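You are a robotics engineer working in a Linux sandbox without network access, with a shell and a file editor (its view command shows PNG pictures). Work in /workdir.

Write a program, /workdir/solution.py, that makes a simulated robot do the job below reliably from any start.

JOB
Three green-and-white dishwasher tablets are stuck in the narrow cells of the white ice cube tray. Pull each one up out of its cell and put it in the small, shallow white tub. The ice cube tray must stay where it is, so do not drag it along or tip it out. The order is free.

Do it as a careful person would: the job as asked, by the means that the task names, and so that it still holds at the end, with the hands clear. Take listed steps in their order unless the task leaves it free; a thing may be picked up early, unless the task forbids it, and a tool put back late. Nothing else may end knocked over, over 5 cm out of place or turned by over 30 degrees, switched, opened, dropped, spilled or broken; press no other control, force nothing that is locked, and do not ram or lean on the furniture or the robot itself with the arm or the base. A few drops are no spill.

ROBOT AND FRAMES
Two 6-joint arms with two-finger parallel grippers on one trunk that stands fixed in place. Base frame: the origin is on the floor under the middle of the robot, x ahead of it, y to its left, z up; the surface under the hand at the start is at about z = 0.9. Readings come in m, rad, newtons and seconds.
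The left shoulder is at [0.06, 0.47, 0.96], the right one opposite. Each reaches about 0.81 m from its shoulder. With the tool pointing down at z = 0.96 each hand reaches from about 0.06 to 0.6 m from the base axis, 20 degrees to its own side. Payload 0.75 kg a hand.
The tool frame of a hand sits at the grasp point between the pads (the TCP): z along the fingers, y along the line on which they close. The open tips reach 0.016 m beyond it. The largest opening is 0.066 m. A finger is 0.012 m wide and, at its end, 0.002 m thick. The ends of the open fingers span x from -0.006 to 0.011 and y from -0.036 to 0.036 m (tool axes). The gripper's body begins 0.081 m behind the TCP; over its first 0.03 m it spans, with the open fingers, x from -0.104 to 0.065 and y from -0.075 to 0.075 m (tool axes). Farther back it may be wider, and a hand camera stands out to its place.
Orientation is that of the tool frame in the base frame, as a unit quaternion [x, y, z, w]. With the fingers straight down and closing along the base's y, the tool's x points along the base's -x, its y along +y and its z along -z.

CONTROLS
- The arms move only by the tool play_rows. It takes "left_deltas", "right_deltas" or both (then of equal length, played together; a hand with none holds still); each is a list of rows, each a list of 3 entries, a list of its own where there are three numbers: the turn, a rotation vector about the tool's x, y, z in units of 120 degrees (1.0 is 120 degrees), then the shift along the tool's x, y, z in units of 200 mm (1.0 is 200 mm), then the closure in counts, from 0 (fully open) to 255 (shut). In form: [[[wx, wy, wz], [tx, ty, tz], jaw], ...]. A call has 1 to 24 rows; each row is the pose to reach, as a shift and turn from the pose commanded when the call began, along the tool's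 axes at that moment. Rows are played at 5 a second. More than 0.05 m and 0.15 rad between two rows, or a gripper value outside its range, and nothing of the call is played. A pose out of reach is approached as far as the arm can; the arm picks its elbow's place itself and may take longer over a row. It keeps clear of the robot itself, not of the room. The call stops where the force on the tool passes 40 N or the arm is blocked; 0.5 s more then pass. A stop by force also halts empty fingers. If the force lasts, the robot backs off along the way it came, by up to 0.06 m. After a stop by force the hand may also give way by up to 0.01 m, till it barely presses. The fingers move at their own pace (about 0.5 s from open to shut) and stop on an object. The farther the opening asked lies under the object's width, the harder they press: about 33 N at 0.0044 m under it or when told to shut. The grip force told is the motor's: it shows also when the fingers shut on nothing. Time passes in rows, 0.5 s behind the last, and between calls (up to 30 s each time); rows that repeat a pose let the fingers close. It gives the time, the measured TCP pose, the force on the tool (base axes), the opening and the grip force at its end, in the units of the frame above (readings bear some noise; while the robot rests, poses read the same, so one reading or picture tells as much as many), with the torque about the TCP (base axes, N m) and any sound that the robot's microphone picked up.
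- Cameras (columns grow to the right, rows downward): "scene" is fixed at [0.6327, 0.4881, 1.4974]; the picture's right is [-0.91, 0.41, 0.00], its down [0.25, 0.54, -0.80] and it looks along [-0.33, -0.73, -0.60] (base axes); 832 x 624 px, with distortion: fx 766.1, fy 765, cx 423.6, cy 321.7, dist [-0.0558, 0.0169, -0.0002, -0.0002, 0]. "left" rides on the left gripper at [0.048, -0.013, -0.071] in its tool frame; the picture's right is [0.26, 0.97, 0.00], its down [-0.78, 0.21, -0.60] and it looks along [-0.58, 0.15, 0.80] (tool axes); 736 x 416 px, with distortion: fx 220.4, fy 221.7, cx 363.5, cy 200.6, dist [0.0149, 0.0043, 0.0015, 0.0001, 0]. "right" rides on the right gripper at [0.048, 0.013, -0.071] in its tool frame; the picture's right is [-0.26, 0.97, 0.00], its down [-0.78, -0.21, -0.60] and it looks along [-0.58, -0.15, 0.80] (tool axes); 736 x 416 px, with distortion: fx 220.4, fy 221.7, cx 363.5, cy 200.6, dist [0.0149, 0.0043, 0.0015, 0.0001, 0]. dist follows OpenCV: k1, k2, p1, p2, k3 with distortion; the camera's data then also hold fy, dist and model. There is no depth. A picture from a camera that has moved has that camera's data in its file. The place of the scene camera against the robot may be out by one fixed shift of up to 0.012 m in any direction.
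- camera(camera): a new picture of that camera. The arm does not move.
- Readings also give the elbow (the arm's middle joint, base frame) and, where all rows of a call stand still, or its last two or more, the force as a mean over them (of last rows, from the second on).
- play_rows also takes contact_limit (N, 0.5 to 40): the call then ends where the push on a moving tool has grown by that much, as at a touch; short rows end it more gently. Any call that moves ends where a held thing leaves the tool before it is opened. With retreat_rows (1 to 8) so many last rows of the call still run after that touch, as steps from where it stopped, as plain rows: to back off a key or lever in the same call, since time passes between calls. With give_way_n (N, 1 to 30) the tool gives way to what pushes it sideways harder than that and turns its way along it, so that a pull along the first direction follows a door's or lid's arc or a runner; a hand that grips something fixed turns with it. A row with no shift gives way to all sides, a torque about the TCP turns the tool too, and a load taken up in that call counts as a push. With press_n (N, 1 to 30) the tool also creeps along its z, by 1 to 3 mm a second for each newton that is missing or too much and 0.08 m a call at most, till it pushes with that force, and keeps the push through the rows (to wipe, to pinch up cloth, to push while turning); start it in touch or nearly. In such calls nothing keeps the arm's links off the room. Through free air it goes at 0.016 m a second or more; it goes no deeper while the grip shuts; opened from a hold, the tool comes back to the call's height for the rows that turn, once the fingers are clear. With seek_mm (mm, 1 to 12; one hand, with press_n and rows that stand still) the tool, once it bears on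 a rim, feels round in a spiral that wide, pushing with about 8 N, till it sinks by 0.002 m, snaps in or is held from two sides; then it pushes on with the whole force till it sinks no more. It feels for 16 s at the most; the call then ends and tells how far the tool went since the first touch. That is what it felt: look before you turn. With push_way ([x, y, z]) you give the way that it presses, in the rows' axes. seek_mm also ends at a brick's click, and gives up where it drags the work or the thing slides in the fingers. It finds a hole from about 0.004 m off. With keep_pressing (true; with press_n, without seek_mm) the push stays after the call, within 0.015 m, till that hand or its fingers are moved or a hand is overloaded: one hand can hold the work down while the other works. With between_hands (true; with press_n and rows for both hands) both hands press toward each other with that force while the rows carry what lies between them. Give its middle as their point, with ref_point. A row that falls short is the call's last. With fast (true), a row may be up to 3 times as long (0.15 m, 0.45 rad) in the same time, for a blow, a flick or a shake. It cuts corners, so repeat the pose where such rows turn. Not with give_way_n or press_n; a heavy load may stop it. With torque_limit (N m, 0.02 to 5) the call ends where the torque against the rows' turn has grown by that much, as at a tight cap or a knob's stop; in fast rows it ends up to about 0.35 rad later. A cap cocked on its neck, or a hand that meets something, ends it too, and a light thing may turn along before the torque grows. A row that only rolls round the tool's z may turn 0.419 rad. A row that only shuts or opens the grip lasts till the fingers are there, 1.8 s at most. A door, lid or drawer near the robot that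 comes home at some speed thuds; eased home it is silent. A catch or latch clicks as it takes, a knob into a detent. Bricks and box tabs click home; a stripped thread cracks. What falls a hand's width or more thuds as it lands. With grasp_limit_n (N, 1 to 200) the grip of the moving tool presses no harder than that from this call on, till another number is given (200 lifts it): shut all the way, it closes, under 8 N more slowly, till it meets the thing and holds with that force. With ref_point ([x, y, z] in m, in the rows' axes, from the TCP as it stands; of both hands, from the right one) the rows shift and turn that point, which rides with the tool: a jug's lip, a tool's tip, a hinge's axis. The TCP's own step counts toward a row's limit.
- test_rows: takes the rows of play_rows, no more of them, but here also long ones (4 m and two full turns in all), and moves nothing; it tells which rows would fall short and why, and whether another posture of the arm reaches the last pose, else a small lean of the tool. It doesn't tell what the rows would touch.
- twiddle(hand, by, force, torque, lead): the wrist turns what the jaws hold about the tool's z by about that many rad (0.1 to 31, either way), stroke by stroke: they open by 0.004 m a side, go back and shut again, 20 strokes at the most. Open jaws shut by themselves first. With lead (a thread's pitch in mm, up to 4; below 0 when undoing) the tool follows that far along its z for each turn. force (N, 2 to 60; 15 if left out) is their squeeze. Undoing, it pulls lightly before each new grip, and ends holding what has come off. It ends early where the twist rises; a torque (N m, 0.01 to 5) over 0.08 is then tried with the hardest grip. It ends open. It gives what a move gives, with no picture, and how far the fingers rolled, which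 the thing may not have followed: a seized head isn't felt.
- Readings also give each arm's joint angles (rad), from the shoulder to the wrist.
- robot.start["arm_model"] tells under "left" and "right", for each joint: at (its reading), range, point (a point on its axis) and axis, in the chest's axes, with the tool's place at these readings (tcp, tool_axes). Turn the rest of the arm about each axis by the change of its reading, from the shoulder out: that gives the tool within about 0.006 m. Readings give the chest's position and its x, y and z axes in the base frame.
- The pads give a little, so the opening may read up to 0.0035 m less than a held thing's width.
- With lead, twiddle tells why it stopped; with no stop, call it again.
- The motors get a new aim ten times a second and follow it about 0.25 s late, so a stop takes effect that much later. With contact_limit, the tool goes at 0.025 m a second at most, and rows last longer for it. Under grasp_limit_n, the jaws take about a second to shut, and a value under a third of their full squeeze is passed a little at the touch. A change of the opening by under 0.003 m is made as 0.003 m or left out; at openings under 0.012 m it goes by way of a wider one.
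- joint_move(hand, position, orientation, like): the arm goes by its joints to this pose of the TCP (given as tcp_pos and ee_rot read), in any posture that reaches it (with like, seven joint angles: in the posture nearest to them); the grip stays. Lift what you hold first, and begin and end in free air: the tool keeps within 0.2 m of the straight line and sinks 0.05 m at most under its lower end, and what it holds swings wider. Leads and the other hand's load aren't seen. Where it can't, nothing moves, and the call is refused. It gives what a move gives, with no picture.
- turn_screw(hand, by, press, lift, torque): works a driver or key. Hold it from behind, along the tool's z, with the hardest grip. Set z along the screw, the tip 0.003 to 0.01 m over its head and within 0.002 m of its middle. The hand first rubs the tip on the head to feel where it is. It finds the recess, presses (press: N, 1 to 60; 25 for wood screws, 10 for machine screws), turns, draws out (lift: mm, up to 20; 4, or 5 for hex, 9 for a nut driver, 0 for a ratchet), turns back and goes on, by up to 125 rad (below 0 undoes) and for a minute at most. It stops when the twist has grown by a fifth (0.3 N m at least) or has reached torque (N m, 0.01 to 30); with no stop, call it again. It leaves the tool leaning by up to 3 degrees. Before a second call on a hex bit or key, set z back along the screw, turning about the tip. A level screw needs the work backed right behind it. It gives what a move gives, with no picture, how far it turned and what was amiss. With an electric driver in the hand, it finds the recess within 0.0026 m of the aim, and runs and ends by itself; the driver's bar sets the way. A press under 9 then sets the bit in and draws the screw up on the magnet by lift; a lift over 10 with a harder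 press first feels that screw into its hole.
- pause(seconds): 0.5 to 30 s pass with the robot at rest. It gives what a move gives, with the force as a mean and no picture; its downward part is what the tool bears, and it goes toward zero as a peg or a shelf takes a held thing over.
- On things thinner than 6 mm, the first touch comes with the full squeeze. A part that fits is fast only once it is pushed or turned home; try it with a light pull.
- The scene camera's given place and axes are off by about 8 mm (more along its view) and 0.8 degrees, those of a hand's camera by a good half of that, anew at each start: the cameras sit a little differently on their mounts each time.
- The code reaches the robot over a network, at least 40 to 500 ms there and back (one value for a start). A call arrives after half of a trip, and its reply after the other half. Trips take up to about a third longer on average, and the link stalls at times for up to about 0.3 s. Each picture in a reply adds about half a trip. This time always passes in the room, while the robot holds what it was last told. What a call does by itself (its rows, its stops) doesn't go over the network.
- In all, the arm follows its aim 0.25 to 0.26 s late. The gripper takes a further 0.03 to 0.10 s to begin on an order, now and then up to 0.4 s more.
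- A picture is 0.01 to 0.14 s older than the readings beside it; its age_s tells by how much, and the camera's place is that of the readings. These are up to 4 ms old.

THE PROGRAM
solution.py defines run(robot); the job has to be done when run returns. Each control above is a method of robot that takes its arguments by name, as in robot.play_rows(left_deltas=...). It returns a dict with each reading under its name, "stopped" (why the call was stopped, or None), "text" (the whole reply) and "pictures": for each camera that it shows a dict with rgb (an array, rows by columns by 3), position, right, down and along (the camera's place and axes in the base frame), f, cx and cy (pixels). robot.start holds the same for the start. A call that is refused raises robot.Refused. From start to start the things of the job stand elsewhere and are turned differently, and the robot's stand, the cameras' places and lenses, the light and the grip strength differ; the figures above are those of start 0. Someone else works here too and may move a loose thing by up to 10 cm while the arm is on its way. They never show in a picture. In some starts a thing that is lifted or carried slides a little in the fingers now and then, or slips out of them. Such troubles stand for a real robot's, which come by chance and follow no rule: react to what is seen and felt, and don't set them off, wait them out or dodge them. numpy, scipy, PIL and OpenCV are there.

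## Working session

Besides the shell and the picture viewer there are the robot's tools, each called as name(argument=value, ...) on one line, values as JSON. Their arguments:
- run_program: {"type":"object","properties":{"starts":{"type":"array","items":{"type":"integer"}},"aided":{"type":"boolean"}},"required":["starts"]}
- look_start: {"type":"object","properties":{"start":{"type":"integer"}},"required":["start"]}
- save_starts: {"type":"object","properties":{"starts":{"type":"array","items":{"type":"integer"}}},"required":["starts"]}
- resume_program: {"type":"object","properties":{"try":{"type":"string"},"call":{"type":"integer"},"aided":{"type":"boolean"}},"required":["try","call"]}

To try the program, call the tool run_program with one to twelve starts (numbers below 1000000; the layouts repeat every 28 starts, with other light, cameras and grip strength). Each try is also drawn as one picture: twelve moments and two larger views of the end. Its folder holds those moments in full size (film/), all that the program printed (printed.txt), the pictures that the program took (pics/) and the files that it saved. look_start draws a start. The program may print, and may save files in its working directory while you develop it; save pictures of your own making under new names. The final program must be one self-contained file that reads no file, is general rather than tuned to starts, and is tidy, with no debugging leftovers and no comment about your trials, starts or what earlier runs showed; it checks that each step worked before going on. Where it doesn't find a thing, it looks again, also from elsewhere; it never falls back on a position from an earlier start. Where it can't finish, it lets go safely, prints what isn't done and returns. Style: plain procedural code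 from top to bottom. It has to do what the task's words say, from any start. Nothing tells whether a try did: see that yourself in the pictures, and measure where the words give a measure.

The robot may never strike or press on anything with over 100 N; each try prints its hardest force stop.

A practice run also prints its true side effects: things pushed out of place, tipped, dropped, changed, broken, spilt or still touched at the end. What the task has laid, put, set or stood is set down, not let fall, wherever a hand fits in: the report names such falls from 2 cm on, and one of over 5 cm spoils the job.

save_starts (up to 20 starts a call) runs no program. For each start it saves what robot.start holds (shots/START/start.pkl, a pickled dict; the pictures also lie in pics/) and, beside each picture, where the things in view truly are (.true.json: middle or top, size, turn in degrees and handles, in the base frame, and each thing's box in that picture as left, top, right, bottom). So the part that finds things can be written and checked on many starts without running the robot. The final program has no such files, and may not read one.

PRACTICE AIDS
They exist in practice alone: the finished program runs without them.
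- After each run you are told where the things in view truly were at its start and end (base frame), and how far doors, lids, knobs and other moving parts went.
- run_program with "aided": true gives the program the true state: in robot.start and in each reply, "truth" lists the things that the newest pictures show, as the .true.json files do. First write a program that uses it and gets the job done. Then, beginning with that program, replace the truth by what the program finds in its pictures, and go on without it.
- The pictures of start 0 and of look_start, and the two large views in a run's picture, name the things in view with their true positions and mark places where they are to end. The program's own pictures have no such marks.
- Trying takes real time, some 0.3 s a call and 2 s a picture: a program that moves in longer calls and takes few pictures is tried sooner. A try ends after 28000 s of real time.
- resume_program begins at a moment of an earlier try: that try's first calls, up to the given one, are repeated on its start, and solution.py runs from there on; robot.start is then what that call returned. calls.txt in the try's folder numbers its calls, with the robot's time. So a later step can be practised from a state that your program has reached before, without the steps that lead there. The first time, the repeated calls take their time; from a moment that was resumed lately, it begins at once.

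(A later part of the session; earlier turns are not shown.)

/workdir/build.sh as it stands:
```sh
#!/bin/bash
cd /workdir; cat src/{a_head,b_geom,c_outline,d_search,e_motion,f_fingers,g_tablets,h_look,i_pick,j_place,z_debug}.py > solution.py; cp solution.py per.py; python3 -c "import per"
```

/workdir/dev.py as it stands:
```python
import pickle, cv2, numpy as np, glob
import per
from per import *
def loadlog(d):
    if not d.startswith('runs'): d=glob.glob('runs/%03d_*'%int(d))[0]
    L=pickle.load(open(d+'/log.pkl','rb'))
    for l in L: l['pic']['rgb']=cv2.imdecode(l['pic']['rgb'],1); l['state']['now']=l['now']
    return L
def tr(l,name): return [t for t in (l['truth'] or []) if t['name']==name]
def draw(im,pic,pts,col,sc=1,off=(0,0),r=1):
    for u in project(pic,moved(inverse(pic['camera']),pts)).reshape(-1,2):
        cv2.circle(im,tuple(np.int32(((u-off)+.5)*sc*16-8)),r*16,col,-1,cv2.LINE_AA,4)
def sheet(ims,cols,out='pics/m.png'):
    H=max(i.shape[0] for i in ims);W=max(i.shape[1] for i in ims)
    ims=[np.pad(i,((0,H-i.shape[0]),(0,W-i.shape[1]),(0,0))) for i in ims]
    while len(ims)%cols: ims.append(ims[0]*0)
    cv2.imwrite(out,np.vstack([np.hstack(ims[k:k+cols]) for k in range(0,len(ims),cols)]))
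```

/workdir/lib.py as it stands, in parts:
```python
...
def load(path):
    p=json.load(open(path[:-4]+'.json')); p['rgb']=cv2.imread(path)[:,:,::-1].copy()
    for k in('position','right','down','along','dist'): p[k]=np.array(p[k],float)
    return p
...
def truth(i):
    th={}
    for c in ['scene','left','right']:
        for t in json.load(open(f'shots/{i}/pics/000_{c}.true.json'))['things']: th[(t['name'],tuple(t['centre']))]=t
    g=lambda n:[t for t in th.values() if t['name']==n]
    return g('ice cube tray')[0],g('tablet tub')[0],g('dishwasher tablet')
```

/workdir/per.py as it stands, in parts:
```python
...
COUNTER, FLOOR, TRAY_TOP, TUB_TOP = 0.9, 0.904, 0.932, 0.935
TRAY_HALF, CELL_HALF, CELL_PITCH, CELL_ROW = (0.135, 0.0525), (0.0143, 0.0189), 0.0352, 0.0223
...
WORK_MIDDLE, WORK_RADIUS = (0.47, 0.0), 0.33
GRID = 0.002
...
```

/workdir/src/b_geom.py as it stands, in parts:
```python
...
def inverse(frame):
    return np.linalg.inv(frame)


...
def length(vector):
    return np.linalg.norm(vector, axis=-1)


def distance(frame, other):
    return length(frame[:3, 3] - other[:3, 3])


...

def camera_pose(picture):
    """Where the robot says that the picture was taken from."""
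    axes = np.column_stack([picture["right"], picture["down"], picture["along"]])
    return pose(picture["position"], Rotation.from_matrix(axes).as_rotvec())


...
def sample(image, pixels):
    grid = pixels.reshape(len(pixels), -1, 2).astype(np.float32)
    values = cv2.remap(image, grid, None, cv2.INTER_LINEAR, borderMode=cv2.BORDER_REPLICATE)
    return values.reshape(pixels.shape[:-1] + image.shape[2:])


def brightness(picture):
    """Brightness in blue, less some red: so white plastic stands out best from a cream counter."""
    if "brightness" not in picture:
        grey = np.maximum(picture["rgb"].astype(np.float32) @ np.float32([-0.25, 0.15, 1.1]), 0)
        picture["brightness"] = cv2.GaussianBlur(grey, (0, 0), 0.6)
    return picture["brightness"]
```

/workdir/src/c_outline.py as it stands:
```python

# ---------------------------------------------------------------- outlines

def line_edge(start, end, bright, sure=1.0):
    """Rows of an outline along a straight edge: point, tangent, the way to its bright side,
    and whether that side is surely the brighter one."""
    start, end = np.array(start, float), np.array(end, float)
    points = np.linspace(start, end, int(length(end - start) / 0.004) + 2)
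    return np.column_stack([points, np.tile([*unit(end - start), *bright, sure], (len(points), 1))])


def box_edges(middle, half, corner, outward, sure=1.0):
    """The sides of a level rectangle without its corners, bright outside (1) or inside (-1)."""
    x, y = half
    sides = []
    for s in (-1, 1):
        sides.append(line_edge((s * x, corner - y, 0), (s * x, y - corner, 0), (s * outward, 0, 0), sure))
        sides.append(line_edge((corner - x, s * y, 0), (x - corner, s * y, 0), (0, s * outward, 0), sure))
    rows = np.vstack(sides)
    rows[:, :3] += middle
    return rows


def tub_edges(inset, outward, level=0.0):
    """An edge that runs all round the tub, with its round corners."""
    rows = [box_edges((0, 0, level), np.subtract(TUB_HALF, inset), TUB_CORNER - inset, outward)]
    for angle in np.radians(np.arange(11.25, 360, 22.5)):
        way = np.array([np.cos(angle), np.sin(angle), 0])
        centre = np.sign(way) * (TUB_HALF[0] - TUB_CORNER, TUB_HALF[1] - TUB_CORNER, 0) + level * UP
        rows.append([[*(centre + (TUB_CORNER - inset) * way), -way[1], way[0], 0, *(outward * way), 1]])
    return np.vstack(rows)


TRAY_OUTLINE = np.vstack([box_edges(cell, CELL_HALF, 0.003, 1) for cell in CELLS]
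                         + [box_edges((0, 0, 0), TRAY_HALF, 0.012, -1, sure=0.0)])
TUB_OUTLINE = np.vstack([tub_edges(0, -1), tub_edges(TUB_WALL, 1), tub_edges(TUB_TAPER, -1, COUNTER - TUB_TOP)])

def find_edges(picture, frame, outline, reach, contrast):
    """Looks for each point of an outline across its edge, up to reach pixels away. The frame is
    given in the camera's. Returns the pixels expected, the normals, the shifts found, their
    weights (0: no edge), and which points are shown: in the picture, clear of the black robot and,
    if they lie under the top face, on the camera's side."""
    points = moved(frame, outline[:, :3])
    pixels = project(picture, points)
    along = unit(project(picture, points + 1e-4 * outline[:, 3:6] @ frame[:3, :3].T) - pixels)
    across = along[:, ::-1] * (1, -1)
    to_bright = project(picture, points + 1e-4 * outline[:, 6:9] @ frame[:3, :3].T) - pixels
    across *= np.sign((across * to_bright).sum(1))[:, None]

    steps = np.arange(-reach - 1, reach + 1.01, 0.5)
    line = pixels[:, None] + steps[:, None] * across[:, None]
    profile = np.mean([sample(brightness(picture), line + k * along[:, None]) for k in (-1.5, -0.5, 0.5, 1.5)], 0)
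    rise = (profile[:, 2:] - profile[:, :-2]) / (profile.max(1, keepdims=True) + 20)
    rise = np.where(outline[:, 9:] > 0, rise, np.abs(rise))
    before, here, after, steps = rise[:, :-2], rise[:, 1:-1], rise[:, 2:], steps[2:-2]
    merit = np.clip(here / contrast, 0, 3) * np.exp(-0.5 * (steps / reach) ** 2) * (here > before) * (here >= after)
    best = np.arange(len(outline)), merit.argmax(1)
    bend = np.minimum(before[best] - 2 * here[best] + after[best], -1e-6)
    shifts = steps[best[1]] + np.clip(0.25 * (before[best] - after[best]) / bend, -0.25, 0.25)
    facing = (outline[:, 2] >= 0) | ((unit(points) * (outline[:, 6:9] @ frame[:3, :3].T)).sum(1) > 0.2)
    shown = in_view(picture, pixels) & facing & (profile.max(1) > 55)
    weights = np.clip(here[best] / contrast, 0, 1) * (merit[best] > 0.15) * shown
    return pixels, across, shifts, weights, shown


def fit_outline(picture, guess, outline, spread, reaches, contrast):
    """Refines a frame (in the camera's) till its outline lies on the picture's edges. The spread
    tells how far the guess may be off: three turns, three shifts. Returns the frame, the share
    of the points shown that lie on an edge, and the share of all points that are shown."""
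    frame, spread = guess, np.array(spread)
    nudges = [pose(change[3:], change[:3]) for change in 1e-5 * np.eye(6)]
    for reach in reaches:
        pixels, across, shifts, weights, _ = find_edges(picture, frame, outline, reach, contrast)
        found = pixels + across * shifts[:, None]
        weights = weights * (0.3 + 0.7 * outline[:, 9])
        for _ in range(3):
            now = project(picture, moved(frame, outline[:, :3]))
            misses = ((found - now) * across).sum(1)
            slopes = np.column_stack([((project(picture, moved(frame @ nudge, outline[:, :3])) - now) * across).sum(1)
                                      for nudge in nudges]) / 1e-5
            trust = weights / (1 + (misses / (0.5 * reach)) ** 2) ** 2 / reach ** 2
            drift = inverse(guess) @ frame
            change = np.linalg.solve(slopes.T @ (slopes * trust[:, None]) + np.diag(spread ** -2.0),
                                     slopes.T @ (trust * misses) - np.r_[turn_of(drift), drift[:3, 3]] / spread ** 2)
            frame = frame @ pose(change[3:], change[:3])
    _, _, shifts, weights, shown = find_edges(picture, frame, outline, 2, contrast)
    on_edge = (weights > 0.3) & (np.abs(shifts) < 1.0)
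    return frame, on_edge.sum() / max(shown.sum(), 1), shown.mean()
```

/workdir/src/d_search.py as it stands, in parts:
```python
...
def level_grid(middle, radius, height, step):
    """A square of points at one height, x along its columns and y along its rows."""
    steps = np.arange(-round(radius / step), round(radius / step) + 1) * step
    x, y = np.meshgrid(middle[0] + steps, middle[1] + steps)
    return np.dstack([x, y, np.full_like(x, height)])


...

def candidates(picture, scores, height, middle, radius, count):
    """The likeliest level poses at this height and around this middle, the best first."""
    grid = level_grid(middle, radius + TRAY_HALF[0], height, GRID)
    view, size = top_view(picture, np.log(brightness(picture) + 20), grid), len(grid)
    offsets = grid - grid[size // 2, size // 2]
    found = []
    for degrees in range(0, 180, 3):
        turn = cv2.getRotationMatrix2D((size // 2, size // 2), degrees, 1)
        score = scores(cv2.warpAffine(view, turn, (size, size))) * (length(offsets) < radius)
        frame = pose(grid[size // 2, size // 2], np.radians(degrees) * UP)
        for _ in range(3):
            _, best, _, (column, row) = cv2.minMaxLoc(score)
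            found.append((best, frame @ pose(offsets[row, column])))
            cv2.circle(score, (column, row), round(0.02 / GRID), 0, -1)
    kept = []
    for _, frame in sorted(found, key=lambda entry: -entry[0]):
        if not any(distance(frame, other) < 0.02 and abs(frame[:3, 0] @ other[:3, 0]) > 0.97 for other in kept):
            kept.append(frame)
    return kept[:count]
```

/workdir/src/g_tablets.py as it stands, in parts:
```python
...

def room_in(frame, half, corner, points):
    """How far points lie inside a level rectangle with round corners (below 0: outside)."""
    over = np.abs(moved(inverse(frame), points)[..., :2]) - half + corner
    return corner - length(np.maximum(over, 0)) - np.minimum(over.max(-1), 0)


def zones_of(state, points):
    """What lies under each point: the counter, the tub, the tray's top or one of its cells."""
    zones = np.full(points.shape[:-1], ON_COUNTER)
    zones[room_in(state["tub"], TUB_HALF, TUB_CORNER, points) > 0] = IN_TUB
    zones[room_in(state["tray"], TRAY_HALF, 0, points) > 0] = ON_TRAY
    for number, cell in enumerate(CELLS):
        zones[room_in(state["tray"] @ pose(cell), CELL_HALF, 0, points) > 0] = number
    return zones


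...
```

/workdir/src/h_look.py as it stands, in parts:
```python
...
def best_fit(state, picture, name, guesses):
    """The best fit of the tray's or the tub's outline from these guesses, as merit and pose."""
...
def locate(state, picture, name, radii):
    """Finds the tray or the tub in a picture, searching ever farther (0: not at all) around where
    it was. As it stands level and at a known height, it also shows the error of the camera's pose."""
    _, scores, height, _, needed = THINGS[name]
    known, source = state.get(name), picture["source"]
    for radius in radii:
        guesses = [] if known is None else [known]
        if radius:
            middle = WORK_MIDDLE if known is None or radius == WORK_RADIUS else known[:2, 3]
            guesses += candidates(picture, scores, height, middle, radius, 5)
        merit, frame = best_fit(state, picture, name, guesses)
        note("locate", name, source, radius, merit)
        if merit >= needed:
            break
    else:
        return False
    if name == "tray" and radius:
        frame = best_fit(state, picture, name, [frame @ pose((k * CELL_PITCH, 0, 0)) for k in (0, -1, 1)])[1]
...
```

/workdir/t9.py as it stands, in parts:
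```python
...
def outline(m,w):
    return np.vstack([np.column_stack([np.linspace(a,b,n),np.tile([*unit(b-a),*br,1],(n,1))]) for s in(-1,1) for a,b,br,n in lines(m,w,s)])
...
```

```bash
cd /workdir && python3 - <<'EOF'
s=open('src/c_outline.py').read()
s=s.replace('''def line_edge(start, end, bright, sure=1.0):
    """Rows of an outline along a straight edge: point, tangent, the way to its bright side,
    and whether that side is surely the brighter one."""''','''def line_edge(start, end, bright, kind=PLAIN):
    """Rows of an outline along a straight edge: point, tangent, the way to its bright side, kind."""''')
s=s.replace("*bright, sure]","*bright, kind]").replace("outward, sure=1.0","outward, kind=PLAIN").replace(", sure))",", kind))").replace("sure=0.0","FAINT")
s=s.replace("def tub_edges(inset, outward, level=0.0):","def tub_edges(inset, outward, level=0.0, kind=PLAIN):").replace("TUB_CORNER - inset, outward)]","TUB_CORNER - inset, outward, kind)]").replace("*(outward * way), 1]]","*(outward * way), kind]]")
s=s.replace("COUNTER - TUB_TOP)])","COUNTER - TUB_TOP, FOOT)])")
s=s.replace("np.where(outline[:, 9:] > 0, rise, np.abs(rise))","np.where(outline[:, 9:] == FAINT, np.abs(rise), rise)")
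s=s.replace("(outline[:, 2] >= 0) |","(outline[:, 9] != FOOT) |")
s=s.replace("weights * (0.3 + 0.7 * outline[:, 9])","weights * np.where(outline[:, 9] == FAINT, 0.3, 1)")
s=s.replace("if they lie under the top face,","if they lie at a foot,")
s=s.replace('''-- outlines

''','''-- outlines

PLAIN, FAINT, FOOT = range(3)  # kinds of edges; either side of a faint one may be the brighter


''')
open('src/c_outline.py','w').write(s)
s=open('src/d_search.py').read()
s=s.replace('''def candidates(picture, scores, height, middle, radius, count):
    """The likeliest level poses at this height and around this middle, the best first."""
    grid = level_grid(middle, radius + TRAY_HALF[0], height, GRID)
''','''def candidates(picture, scores, height, middle, radius, tray=None):
    """The likeliest level poses at this height, around this middle and, if given, beside this tray."""
    grid = level_grid(middle, radius + TRAY_HALF[0], height, GRID)
''')
s=s.replace('''    found = []
    for degrees''','''    allowed = np.float32(length(offsets) < radius)
    if tray is not None:
        allowed *= room_in(tray, TRAY_HALF, 0, grid) < -0.035
    found = []
    for degrees''')
s=s.replace("* (length(offsets) < radius)\n","* cv2.warpAffine(allowed, turn, (size, size))\n").replace("kept[:count]","kept[:8]")
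open('src/d_search.py','w').write(s)
s=open('src/g_tablets.py').read()
i=s.index('def room_in');j=s.index('def zones_of');f=s[i:j];open('src/g_tablets.py','w').write(s[:i]+s[j:])
s=open('src/b_geom.py').read();s=s.replace('def camera_pose',f+'def camera_pose');open('src/b_geom.py','w').write(s)
s=open('src/h_look.py').read()
s=s.replace("candidates(picture, scores, height, middle, radius, 5)","candidates(picture, scores, height, middle, radius, state.get(\"tray\") if name == \"tub\" else None)")
open('src/h_look.py','w').write(s)
EOF
./build.sh; cat > t20.py <<'EOF'
from dev import *
from lib import load, truth
import sys
D=[]
def fits(st,p,gs): 
    r=[best_fit(st,p,'tub',[g]) for g in gs];return [(m,F) for m,F in r if F is not None]
for d in ['007_start11']+['008_start%d'%k for k in (0,1,2,3,4,6,7,8,9)]:
    for i,l in enumerate(loadlog('runs/'+d)):
        if l['tag'] in('sight_tub','deliver','line_up'):
            p=l['pic'];st=l['state'];K=st['tub']
            R=fits(st,p,[K]+candidates(p,tub_scores,TUB_TOP,K[:2,3],0.02)[:3]+candidates(p,tub_scores,TUB_TOP,K[:2,3],0.15,st['tray']))
            near=[r for r in R if distance(r[1],K)<0.022 and abs(r[1][:3,0]@K[:3,0])>0.98]
            if not near: print('none',d,i);continue
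            T=max(near,key=lambda r:r[0])[1]
            bad=[F for m,F in R if distance(F,T)>0.012 or abs(F[:3,0]@T[:3,0])<0.985]
            D.append((d,i,l['tag'],p,T,bad,K))
for i in range(28):
    p=load(f'shots/{i}/pics/000_scene.png'); tr_,tb,tabs=truth(i); p['camera']=camera_pose(p);p['source']='scene'
    st={'source':None};locate(st,p,'tray',(WORK_RADIUS,));R=fits(st,p,candidates(p,tub_scores,TUB_TOP,WORK_MIDDLE,WORK_RADIUS,st['tray']))
    near=[r for r in R if length(r[1][:2,3]-tb['centre'][:2])<0.04]
    if not near: print('none',i);continue
    T=max(near,key=lambda r:r[0])[1];D.append(('shot',i,'scene',p,T,[F for m,F in R if distance(F,T)>0.012 or abs(F[:3,0]@T[:3,0])<0.985],T))
pickle.dump(D,open('/tmp/tubs.pkl','wb'));print(len(D))
for tag in('sight_tub','line_up','deliver'):
    e=np.array([(T-K)[:3,3]*1000 for d,i,t,p,T,b,K in D if t==tag]);print(tag,np.abs(e).mean(0),np.abs(e).max(0))
EOF
python3 t20.py; cat > t21.py <<'EOF'
from dev import *
D=pickle.load(open('/tmp/tubs.pkl','rb'))
def parts(p,W,span):
    frame=inverse(p['camera'])@W;outline=TUB_OUTLINE
    pixels,across,sh,w,shown=find_edges(p,frame,outline,2,0.025);along=across[:,::-1]*(1,-1)
    steps=np.arange(-5,5.01,0.5);line=pixels[:,None]+steps[:,None]*across[:,None]
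    prof=np.mean([sample(brightness(p),line+k*along[:,None]) for k in np.linspace(-span,span,2*span+1)],0)
    rise=(prof[:,2:]-prof[:,:-2])/(prof.max(1,keepdims=True)+20)
    return rise,shown,prof,sh,w
def m_old(r,s,prof,sh,w): return ((w>.3)&(abs(sh)<1)).sum()/max(s.sum(),1)
def m_soft(c):
    return lambda r,s,prof,sh,w:np.tanh(r[:,8:11].mean(1)/c)[s].mean()
def m_peak(c):
    return lambda r,s,prof,sh,w:np.tanh(np.clip(r[:,8:11].max(1)-np.maximum(np.maximum(r[:,4],r[:,14]),0),0,None)/c)[s].mean()
def m_peak2(c):
    return lambda r,s,prof,sh,w:np.tanh((r[:,8:11].mean(1)-(np.maximum(r[:,4],0)+np.maximum(r[:,14],0))/2)/c)[s].mean()
for span in(2,4):
  P=[(t,parts(p,T,span),[parts(p,B,span) for B in bad]) for d,i,t,p,T,bad,K in D]
  for nm,f in [('old',m_old),('soft.01',m_soft(.01)),('soft.02',m_soft(.02)),('peak.01',m_peak(.01)),('peak2.005',m_peak2(.005)),('peak2.01',m_peak2(.01)),('peak2.02',m_peak2(.02))]:
    o=''
    for tag in('sight_tub','line_up','deliver','scene'):
        g=lambda a:f(*a)*min(2.5*a[1].mean(),1) if a[1].any() else 0
        t=np.array([g(a) for k,a,b in P if k==tag]);b=np.array([max([g(x) for x in b],default=0) for k,a,b in P if k==tag])
        o+=' | T %.2f %.2f F %.2f %.2f gap %.2f'%(t.min(),np.median(t),np.median(b),b.max(),(t-b).min())
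    print(span,'%-9s'%nm,o)
EOF
python3 t21.py
```

```text
113
sight_tub [2.6 3.3 2.1] [13.8  7.1  5.8]
line_up [1.5 1.  1.4] [6.1 4.7 4.9]
deliver [1.8 1.1 0.9] [18.4  2.9  3.1]
2 old        | T 0.59 0.75 F 0.57 0.65 gap 0.06 | T 0.58 0.74 F 0.57 0.73 gap 0.01 | T 0.76 0.86 F 0.60 0.71 gap 0.12 | T 0.59 0.80 F 0.49 0.65 gap 0.13
2 soft.01    | T 0.29 0.68 F 0.49 0.59 gap -0.10 | T 0.46 0.70 F 0.50 0.70 gap -0.12 | T 0.66 0.81 F 0.51 0.70 gap -0.02 | T 0.34 0.75 F 0.35 0.52 gap 0.07
2 soft.02    | T 0.29 0.66 F 0.46 0.58 gap -0.06 | T 0.46 0.65 F 0.46 0.66 gap -0.09 | T 0.63 0.77 F 0.49 0.67 gap 0.02 | T 0.35 0.71 F 0.34 0.54 gap 0.05
2 peak.01    | T 0.56 0.75 F 0.55 0.64 gap 0.09 | T 0.59 0.73 F 0.52 0.69 gap -0.04 | T 0.75 0.83 F 0.58 0.68 gap 0.12 | T 0.60 0.81 F 0.47 0.67 gap 0.10
2 peak2.005  | T 0.21 0.56 F 0.33 0.46 gap 0.02 | T 0.29 0.62 F 0.33 0.61 gap -0.18 | T 0.57 0.74 F 0.37 0.58 gap 0.04 | T 0.20 0.59 F 0.20 0.41 gap 0.07
2 peak2.01   | T 0.22 0.57 F 0.34 0.47 gap 0.01 | T 0.30 0.61 F 0.33 0.59 gap -0.19 | T 0.57 0.73 F 0.38 0.59 gap 0.05 | T 0.20 0.58 F 0.21 0.44 gap 0.11
2 peak2.02   | T 0.21 0.55 F 0.34 0.48 gap -0.01 | T 0.28 0.58 F 0.31 0.53 gap -0.15 | T 0.55 0.71 F 0.38 0.58 gap 0.09 | T 0.21 0.56 F 0.23 0.49 gap 0.08
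4 old        | T 0.59 0.75 F 0.57 0.65 gap 0.06 | T 0.58 0.74 F 0.57 0.73 gap 0.01 | T 0.76 0.86 F 0.60 0.71 gap 0.12 | T 0.59 0.80 F 0.49 0.65 gap 0.13
4 soft.01    | T 0.28 0.69 F 0.49 0.60 gap -0.10 | T 0.46 0.71 F 0.50 0.71 gap -0.13 | T 0.64 0.81 F 0.53 0.70 gap -0.03 | T 0.32 0.75 F 0.35 0.54 gap 0.01
4 soft.02    | T 0.28 0.66 F 0.47 0.59 gap -0.05 | T 0.46 0.66 F 0.46 0.67 gap -0.09 | T 0.63 0.77 F 0.49 0.68 gap 0.01 | T 0.33 0.70 F 0.34 0.56 gap 0.04
4 peak.01    | T 0.57 0.75 F 0.54 0.64 gap 0.09 | T 0.58 0.72 F 0.54 0.67 gap -0.05 | T 0.75 0.84 F 0.57 0.67 gap 0.13 | T 0.58 0.81 F 0.46 0.68 gap 0.09
4 peak2.005  | T 0.20 0.56 F 0.34 0.50 gap -0.01 | T 0.28 0.63 F 0.35 0.64 gap -0.19 | T 0.56 0.75 F 0.39 0.61 gap -0.02 | T 0.17 0.58 F 0.21 0.46 gap 0.04
4 peak2.01   | T 0.21 0.57 F 0.34 0.50 gap -0.01 | T 0.28 0.61 F 0.37 0.61 gap -0.19 | T 0.56 0.74 F 0.40 0.60 gap 0.00 | T 0.19 0.57 F 0.23 0.48 gap 0.09
4 peak2.02   | T 0.21 0.56 F 0.35 0.49 gap -0.01 | T 0.27 0.59 F 0.33 0.55 gap -0.14 | T 0.56 0.71 F 0.39 0.59 gap 0.06 | T 0.21 0.55 F 0.25 0.51 gap 0.06
```

```bash
cd /workdir && cat > tl.py <<'EOF'
from dev import *
import sys
for d in sys.argv[1:]:
    L=loadlog('runs/'+d);last={}
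    print('==',d)
    for i,l in enumerate(L):
        for n in('tablet tub','ice cube tray'):
            for t in tr(l,n):
                v=np.r_[np.array(t['centre'])*1000,t['yaw']]
                if n in last and np.abs((v-last[n]+180)%360-180).max()>1.5: print(i,l['tag'],n,(v-last[n]).round())
                if n not in last or np.abs((v-last[n]+180)%360-180).max()>1.5: last[n]=v
EOF
python3 tl.py 008_start6 008_start9 008_start0 008_start4; grep -E 'release|line|down' runs/008_start6/notes.txt runs/008_start9/notes.txt -h; python3 - <<'EOF'
from dev import *
L=loadlog('runs/008_start6');L2=loadlog('runs/008_start9')
sheet([l['pic']['rgb'][:300,168:568,::-1] for l in [L[k] for k in(8,9,10,18,19,20,28,29,30)]+[L2[k] for k in (4,15,16,17,25,26,27)]],4)
EOF
```

```text
== 008_start6
10 deliver tablet tub [-18.  -2.   0.  -2.]
17 pull_out ice cube tray [-1. -2.  0.  0.]
27 pull_out ice cube tray [-1. -4.  0.  0.]
30 deliver tablet tub [-3.  3.  0. -1.]
== 008_start9
5 pull_out ice cube tray [-2. -2.  0. -1.]
18 deliver tablet tub [3. 2. 0. 0.]
24 pull_out ice cube tray [-1. -8.  0.  0.]
27 deliver tablet tub [-3.  4.  0.  0.]
== 008_start0
15 pull_out ice cube tray [-1. -2.  0.  0.]
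25 pull_out ice cube tray [-2. -2.  0.  0.]
== 008_start4
23 deliver tablet tub [3. 2. 0. 0.]
[8] release 30 [  8.   12.  632.9  12.2]
[9] line [ 2.7 -3.  47.5] 1.14
[9] down [0.3 1.3 0.4] [4.1, 5.9, 6.6]
[18] release 33 [ 8.  12.8 24.  14.2]
[19] line [ 1.9 -2.4 44.4] 0.548
[19] down [ 2.5 -1.8 -2.9] [11.4, 8.4, 5.5]
[28] release 30 [ 8.  14.7  4.5 14. ]
[29] line [ 0.  -1.4 47.1] 0.773
[29] down [-0.7 -0.4 -3.6] [8.3, 9.2, 6.6]
[6] release 33 [  8.   14.1 659.9   8.5]
[7] line [ 1.2 -0.9 43.3] 0.804
[7] down [ 0.5  0.7 -5.7] [17.0, 18.3, 8.8]
[16] release 42 [ 8.  12.2 18.7 10.2]
[17] line [ 4.4  1.5 43.8] 0.49
[17] down [ 3.  -0.1 -8.2] [19.2, 16.5, 7.4]
[25] release 39 [ 8.  18.3  0.2 14. ]
[26] line [-0.4  0.5 38.5] 0.583
[26] down [ 1.9 -0.8 -4.7] [12.4, 11.7, 6.2]
```

View /workdir/pics/m.png

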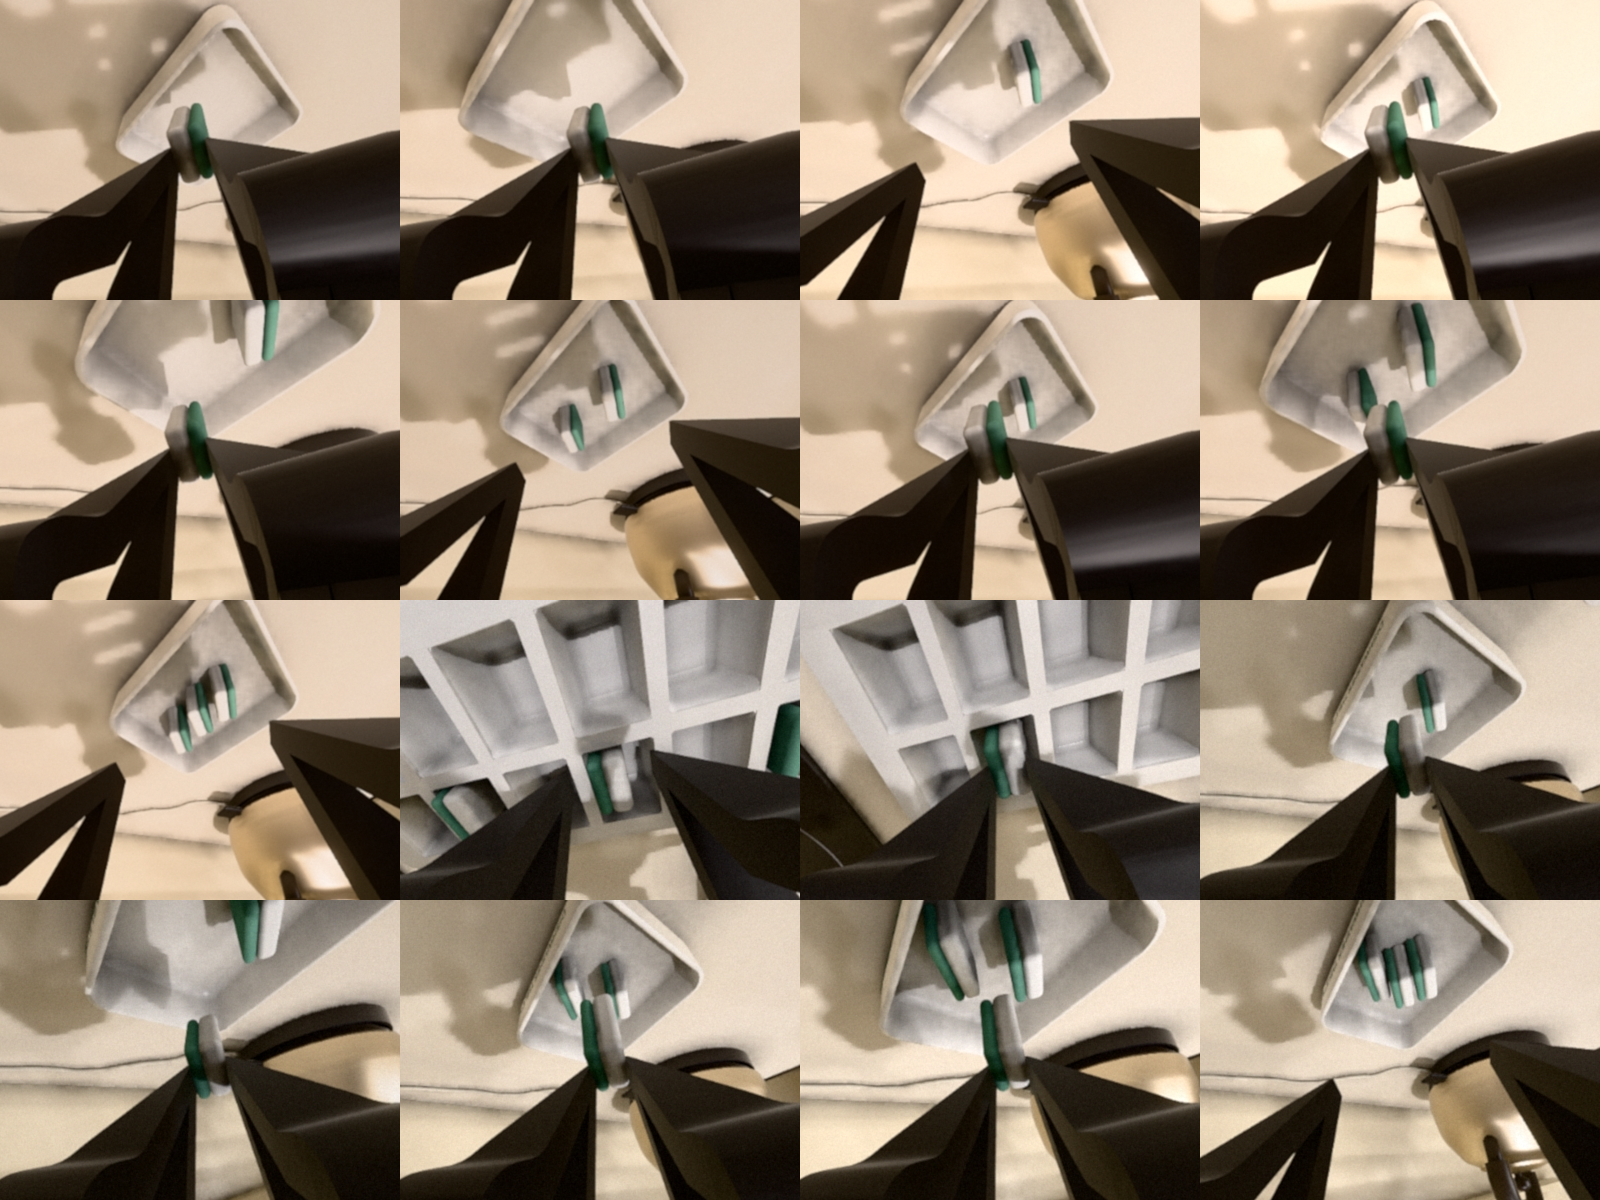

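```bash
cd /workdir && cat build.sh && cat src/a_head.py src/b_geom.py src/c_outline.py
```

```text
#!/bin/bash
cd /workdir; cat src/{a_head,b_geom,c_outline,d_search,e_motion,f_fingers,g_tablets,h_look,i_pick,j_place,z_debug}.py > solution.py; cp solution.py per.py; python3 -c "import per"
"""Pull three dishwasher tablets out of an ice cube tray and set them down in a tub.

The arms' readings are off by several degrees, so all close work is steered by the hand's
camera: its place on the hand is found from the fingers, and the hand's place against the
tray or the tub from their outlines. Poses are 4 x 4 matrices, lengths metres.
"""
import cv2
import numpy as np
from scipy.spatial.transform import Rotation

# The things. The frames of the tray and the tub lie in their top faces, x along their length.
COUNTER, FLOOR, TRAY_TOP, TUB_TOP = 0.9, 0.904, 0.932, 0.935
TRAY_HALF, CELL_HALF, CELL_PITCH, CELL_ROW = (0.135, 0.0525), (0.0143, 0.0189), 0.0352, 0.0223
CELLS = np.array([(i * CELL_PITCH, j * CELL_ROW, 0) for i in range(-3, 4) for j in (-1, 1)])
TUB_HALF, TUB_WALL, TUB_CORNER, TUB_TAPER = (0.0625, 0.05), 0.003, 0.015, 0.0042
TABLETS, TABLET_HALF, GREEN_FROM = 3, np.array([0.0075, 0.013, 0.018]), 0.002  # green where x is larger
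TABLET_POINTS = TABLET_HALF * np.stack(np.meshgrid(*[(-1, 0, 1)] * 3), -1).reshape(-1, 3)
ON_COUNTER, IN_TUB, ON_TRAY = -3, -2, -1  # the zones; those of the cells are their numbers
WORK_MIDDLE, WORK_RADIUS = (0.47, 0.0), 0.33
GRID = 0.002

# The robot. TIP and WRIST are places along the tool's z.
SIDES = {"right": -1, "left": 1}
SHOULDERS = {hand: np.array([0.06, 0.47 * side, 0.96]) for hand, side in SIDES.items()}
WRIST, WRIST_REACH = -0.2, 0.593
TIP, TIP_HALF_WIDTH, FULL_OPENING = 0.016, 0.0048, 0.066
MOUNT_SHARE = 0.45

# The handling.
GRIP_FORCE, ATTEMPTS = 20, 9
OPEN_BY, RELEASE_BY = 0.02, 0.012  # how much wider than the tablet the fingers open
TIP_GAP, RELEASE_GAP, CARRY_HEIGHT = 0.002, 0.008, 0.992
LEANS = np.radians(np.arange(0, 58, 1.5))
LOOKOUTS = [("scene", None, None, None)] + [
    (hand, (x, y * side, z), (1, -turn * side), lean) for hand, side in SIDES.items()
    for x, y, z, turn, lean in ((0.28, 0.1, 1.07, 0.3, 0.1), (0.45, 0.09, 1.05, 0.6, 0.4), (0.42, -0.03, 1.05, 0.9, 0.5))]
UP = np.array([0.0, 0.0, 1.0])


# ---------------------------------------------------------------- geometry

def pose(place=(0, 0, 0), turn=(0, 0, 0)):
    """The pose with this place and this rotation vector."""
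    frame = np.eye(4)
    frame[:3, :3] = Rotation.from_rotvec(turn).as_matrix()
    frame[:3, 3] = place
    return frame


def turn_of(frame):
    return Rotation.from_matrix(frame[:3, :3]).as_rotvec()


def inverse(frame):
    return np.linalg.inv(frame)


def moved(frame, points):
    return np.asarray(points) @ frame[:3, :3].T + frame[:3, 3]


def length(vector):
    return np.linalg.norm(vector, axis=-1)


def distance(frame, other):
    return length(frame[:3, 3] - other[:3, 3])


def unit(vector):
    return vector / np.maximum(length(vector), 1e-12)[..., None]


def room_in(frame, half, corner, points):
    """How far points lie inside a level rectangle with round corners (below 0: outside)."""
    over = np.abs(moved(inverse(frame), points)[..., :2]) - half + corner
    return corner - length(np.maximum(over, 0)) - np.minimum(over.max(-1), 0)


def camera_pose(picture):
    """Where the robot says that the picture was taken from."""
    axes = np.column_stack([picture["right"], picture["down"], picture["along"]])
    return pose(picture["position"], Rotation.from_matrix(axes).as_rotvec())


def project(picture, points):
    """Pixels of points in the camera's frame; those out of the lens's field land far outside."""
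    depth = np.maximum(points[..., 2], 1e-6)
    x, y = np.clip(points[..., 0] / depth, -2.5, 2.5), np.clip(points[..., 1] / depth, -2.5, 2.5)
    k1, k2, p1, p2, k3 = picture.get("dist", np.zeros(5))
    r = x * x + y * y
    radial = 1 + r * (k1 + r * (k2 + r * k3))
    u = x * radial + 2 * p1 * x * y + p2 * (r + 2 * x * x)
    v = y * radial + 2 * p2 * x * y + p1 * (r + 2 * y * y)
    return np.stack([picture["f"] * u + picture["cx"], picture.get("fy", picture["f"]) * v + picture["cy"]], -1)


def in_view(picture, pixels):
    rows, columns = picture["rgb"].shape[:2]
    return (pixels > 2).all(-1) & (pixels < (columns - 3, rows - 3)).all(-1)


def sample(image, pixels):
    grid = pixels.reshape(len(pixels), -1, 2).astype(np.float32)
    values = cv2.remap(image, grid, None, cv2.INTER_LINEAR, borderMode=cv2.BORDER_REPLICATE)
    return values.reshape(pixels.shape[:-1] + image.shape[2:])


def brightness(picture):
    """Brightness in blue, less some red: so white plastic stands out best from a cream counter."""
    if "brightness" not in picture:
        grey = np.maximum(picture["rgb"].astype(np.float32) @ np.float32([-0.25, 0.15, 1.1]), 0)
        picture["brightness"] = cv2.GaussianBlur(grey, (0, 0), 0.6)
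    return picture["brightness"]


# ---------------------------------------------------------------- outlines

PLAIN, FAINT, FOOT = range(3)  # kinds of edges; either side of a faint one may be the brighter


def line_edge(start, end, bright, kind=PLAIN):
    """Rows of an outline along a straight edge: point, tangent, the way to its bright side, kind."""
    start, end = np.array(start, float), np.array(end, float)
    points = np.linspace(start, end, int(length(end - start) / 0.004) + 2)
    return np.column_stack([points, np.tile([*unit(end - start), *bright, kind], (len(points), 1))])


def box_edges(middle, half, corner, outward, kind=PLAIN):
    """The sides of a level rectangle without its corners, bright outside (1) or inside (-1)."""
    x, y = half
    sides = []
    for s in (-1, 1):
        sides.append(line_edge((s * x, corner - y, 0), (s * x, y - corner, 0), (s * outward, 0, 0), kind))
        sides.append(line_edge((corner - x, s * y, 0), (x - corner, s * y, 0), (0, s * outward, 0), kind))
    rows = np.vstack(sides)
    rows[:, :3] += middle
    return rows


def tub_edges(inset, outward, level=0.0, kind=PLAIN):
    """An edge that runs all round the tub, with its round corners."""
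    rows = [box_edges((0, 0, level), np.subtract(TUB_HALF, inset), TUB_CORNER - inset, outward, kind)]
    for angle in np.radians(np.arange(11.25, 360, 22.5)):
        way = np.array([np.cos(angle), np.sin(angle), 0])
        centre = np.sign(way) * (TUB_HALF[0] - TUB_CORNER, TUB_HALF[1] - TUB_CORNER, 0) + level * UP
        rows.append([[*(centre + (TUB_CORNER - inset) * way), -way[1], way[0], 0, *(outward * way), kind]])
    return np.vstack(rows)


TRAY_OUTLINE = np.vstack([box_edges(cell, CELL_HALF, 0.003, 1) for cell in CELLS]
                         + [box_edges((0, 0, 0), TRAY_HALF, 0.012, -1, FAINT)])
TUB_OUTLINE = np.vstack([tub_edges(0, -1), tub_edges(TUB_WALL, 1), tub_edges(TUB_TAPER, -1, COUNTER - TUB_TOP, FOOT)])


def find_edges(picture, frame, outline, reach, contrast):
    """Looks for each point of an outline across its edge, up to reach pixels away. The frame is
    given in the camera's. Returns the pixels expected, the normals, the shifts found, their
    weights (0: no edge), and which points are shown: in the picture, clear of the black robot and,
    if they lie at a foot, on the camera's side."""
    points = moved(frame, outline[:, :3])
    pixels = project(picture, points)
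    along = unit(project(picture, points + 1e-4 * outline[:, 3:6] @ frame[:3, :3].T) - pixels)
    across = along[:, ::-1] * (1, -1)
    to_bright = project(picture, points + 1e-4 * outline[:, 6:9] @ frame[:3, :3].T) - pixels
    across *= np.sign((across * to_bright).sum(1))[:, None]

    steps = np.arange(-reach - 1, reach + 1.01, 0.5)
    line = pixels[:, None] + steps[:, None] * across[:, None]
    profile = np.mean([sample(brightness(picture), line + k * along[:, None]) for k in (-1.5, -0.5, 0.5, 1.5)], 0)
    rise = (profile[:, 2:] - profile[:, :-2]) / (profile.max(1, keepdims=True) + 20)
    rise = np.where(outline[:, 9:] == FAINT, np.abs(rise), rise)
    before, here, after, steps = rise[:, :-2], rise[:, 1:-1], rise[:, 2:], steps[2:-2]
    merit = np.clip(here / contrast, 0, 3) * np.exp(-0.5 * (steps / reach) ** 2) * (here > before) * (here >= after)
    best = np.arange(len(outline)), merit.argmax(1)
    bend = np.minimum(before[best] - 2 * here[best] + after[best], -1e-6)
    shifts = steps[best[1]] + np.clip(0.25 * (before[best] - after[best]) / bend, -0.25, 0.25)
    facing = (outline[:, 9] != FOOT) | ((unit(points) * (outline[:, 6:9] @ frame[:3, :3].T)).sum(1) > 0.2)
    shown = in_view(picture, pixels) & facing & (profile.max(1) > 55)
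    weights = np.clip(here[best] / contrast, 0, 1) * (merit[best] > 0.15) * shown
    return pixels, across, shifts, weights, shown


def fit_outline(picture, guess, outline, spread, reaches, contrast):
    """Refines a frame (in the camera's) till its outline lies on the picture's edges. The spread
    tells how far the guess may be off: three turns, three shifts. Returns the frame, the share
    of the points shown that lie on an edge, and the share of all points that are shown."""
    frame, spread = guess, np.array(spread)
    nudges = [pose(change[3:], change[:3]) for change in 1e-5 * np.eye(6)]
    for reach in reaches:
        pixels, across, shifts, weights, _ = find_edges(picture, frame, outline, reach, contrast)
        found = pixels + across * shifts[:, None]
        weights = weights * np.where(outline[:, 9] == FAINT, 0.3, 1)
        for _ in range(3):
            now = project(picture, moved(frame, outline[:, :3]))
            misses = ((found - now) * across).sum(1)
            slopes = np.column_stack([((project(picture, moved(frame @ nudge, outline[:, :3])) - now) * across).sum(1)
                                      for nudge in nudges]) / 1e-5
            trust = weights / (1 + (misses / (0.5 * reach)) ** 2) ** 2 / reach ** 2
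            drift = inverse(guess) @ frame
            change = np.linalg.solve(slopes.T @ (slopes * trust[:, None]) + np.diag(spread ** -2.0),
                                     slopes.T @ (trust * misses) - np.r_[turn_of(drift), drift[:3, 3]] / spread ** 2)
            frame = frame @ pose(change[3:], change[:3])
    _, _, shifts, weights, shown = find_edges(picture, frame, outline, 2, contrast)
    on_edge = (weights > 0.3) & (np.abs(shifts) < 1.0)
    return frame, on_edge.sum() / max(shown.sum(), 1), shown.mean()
```

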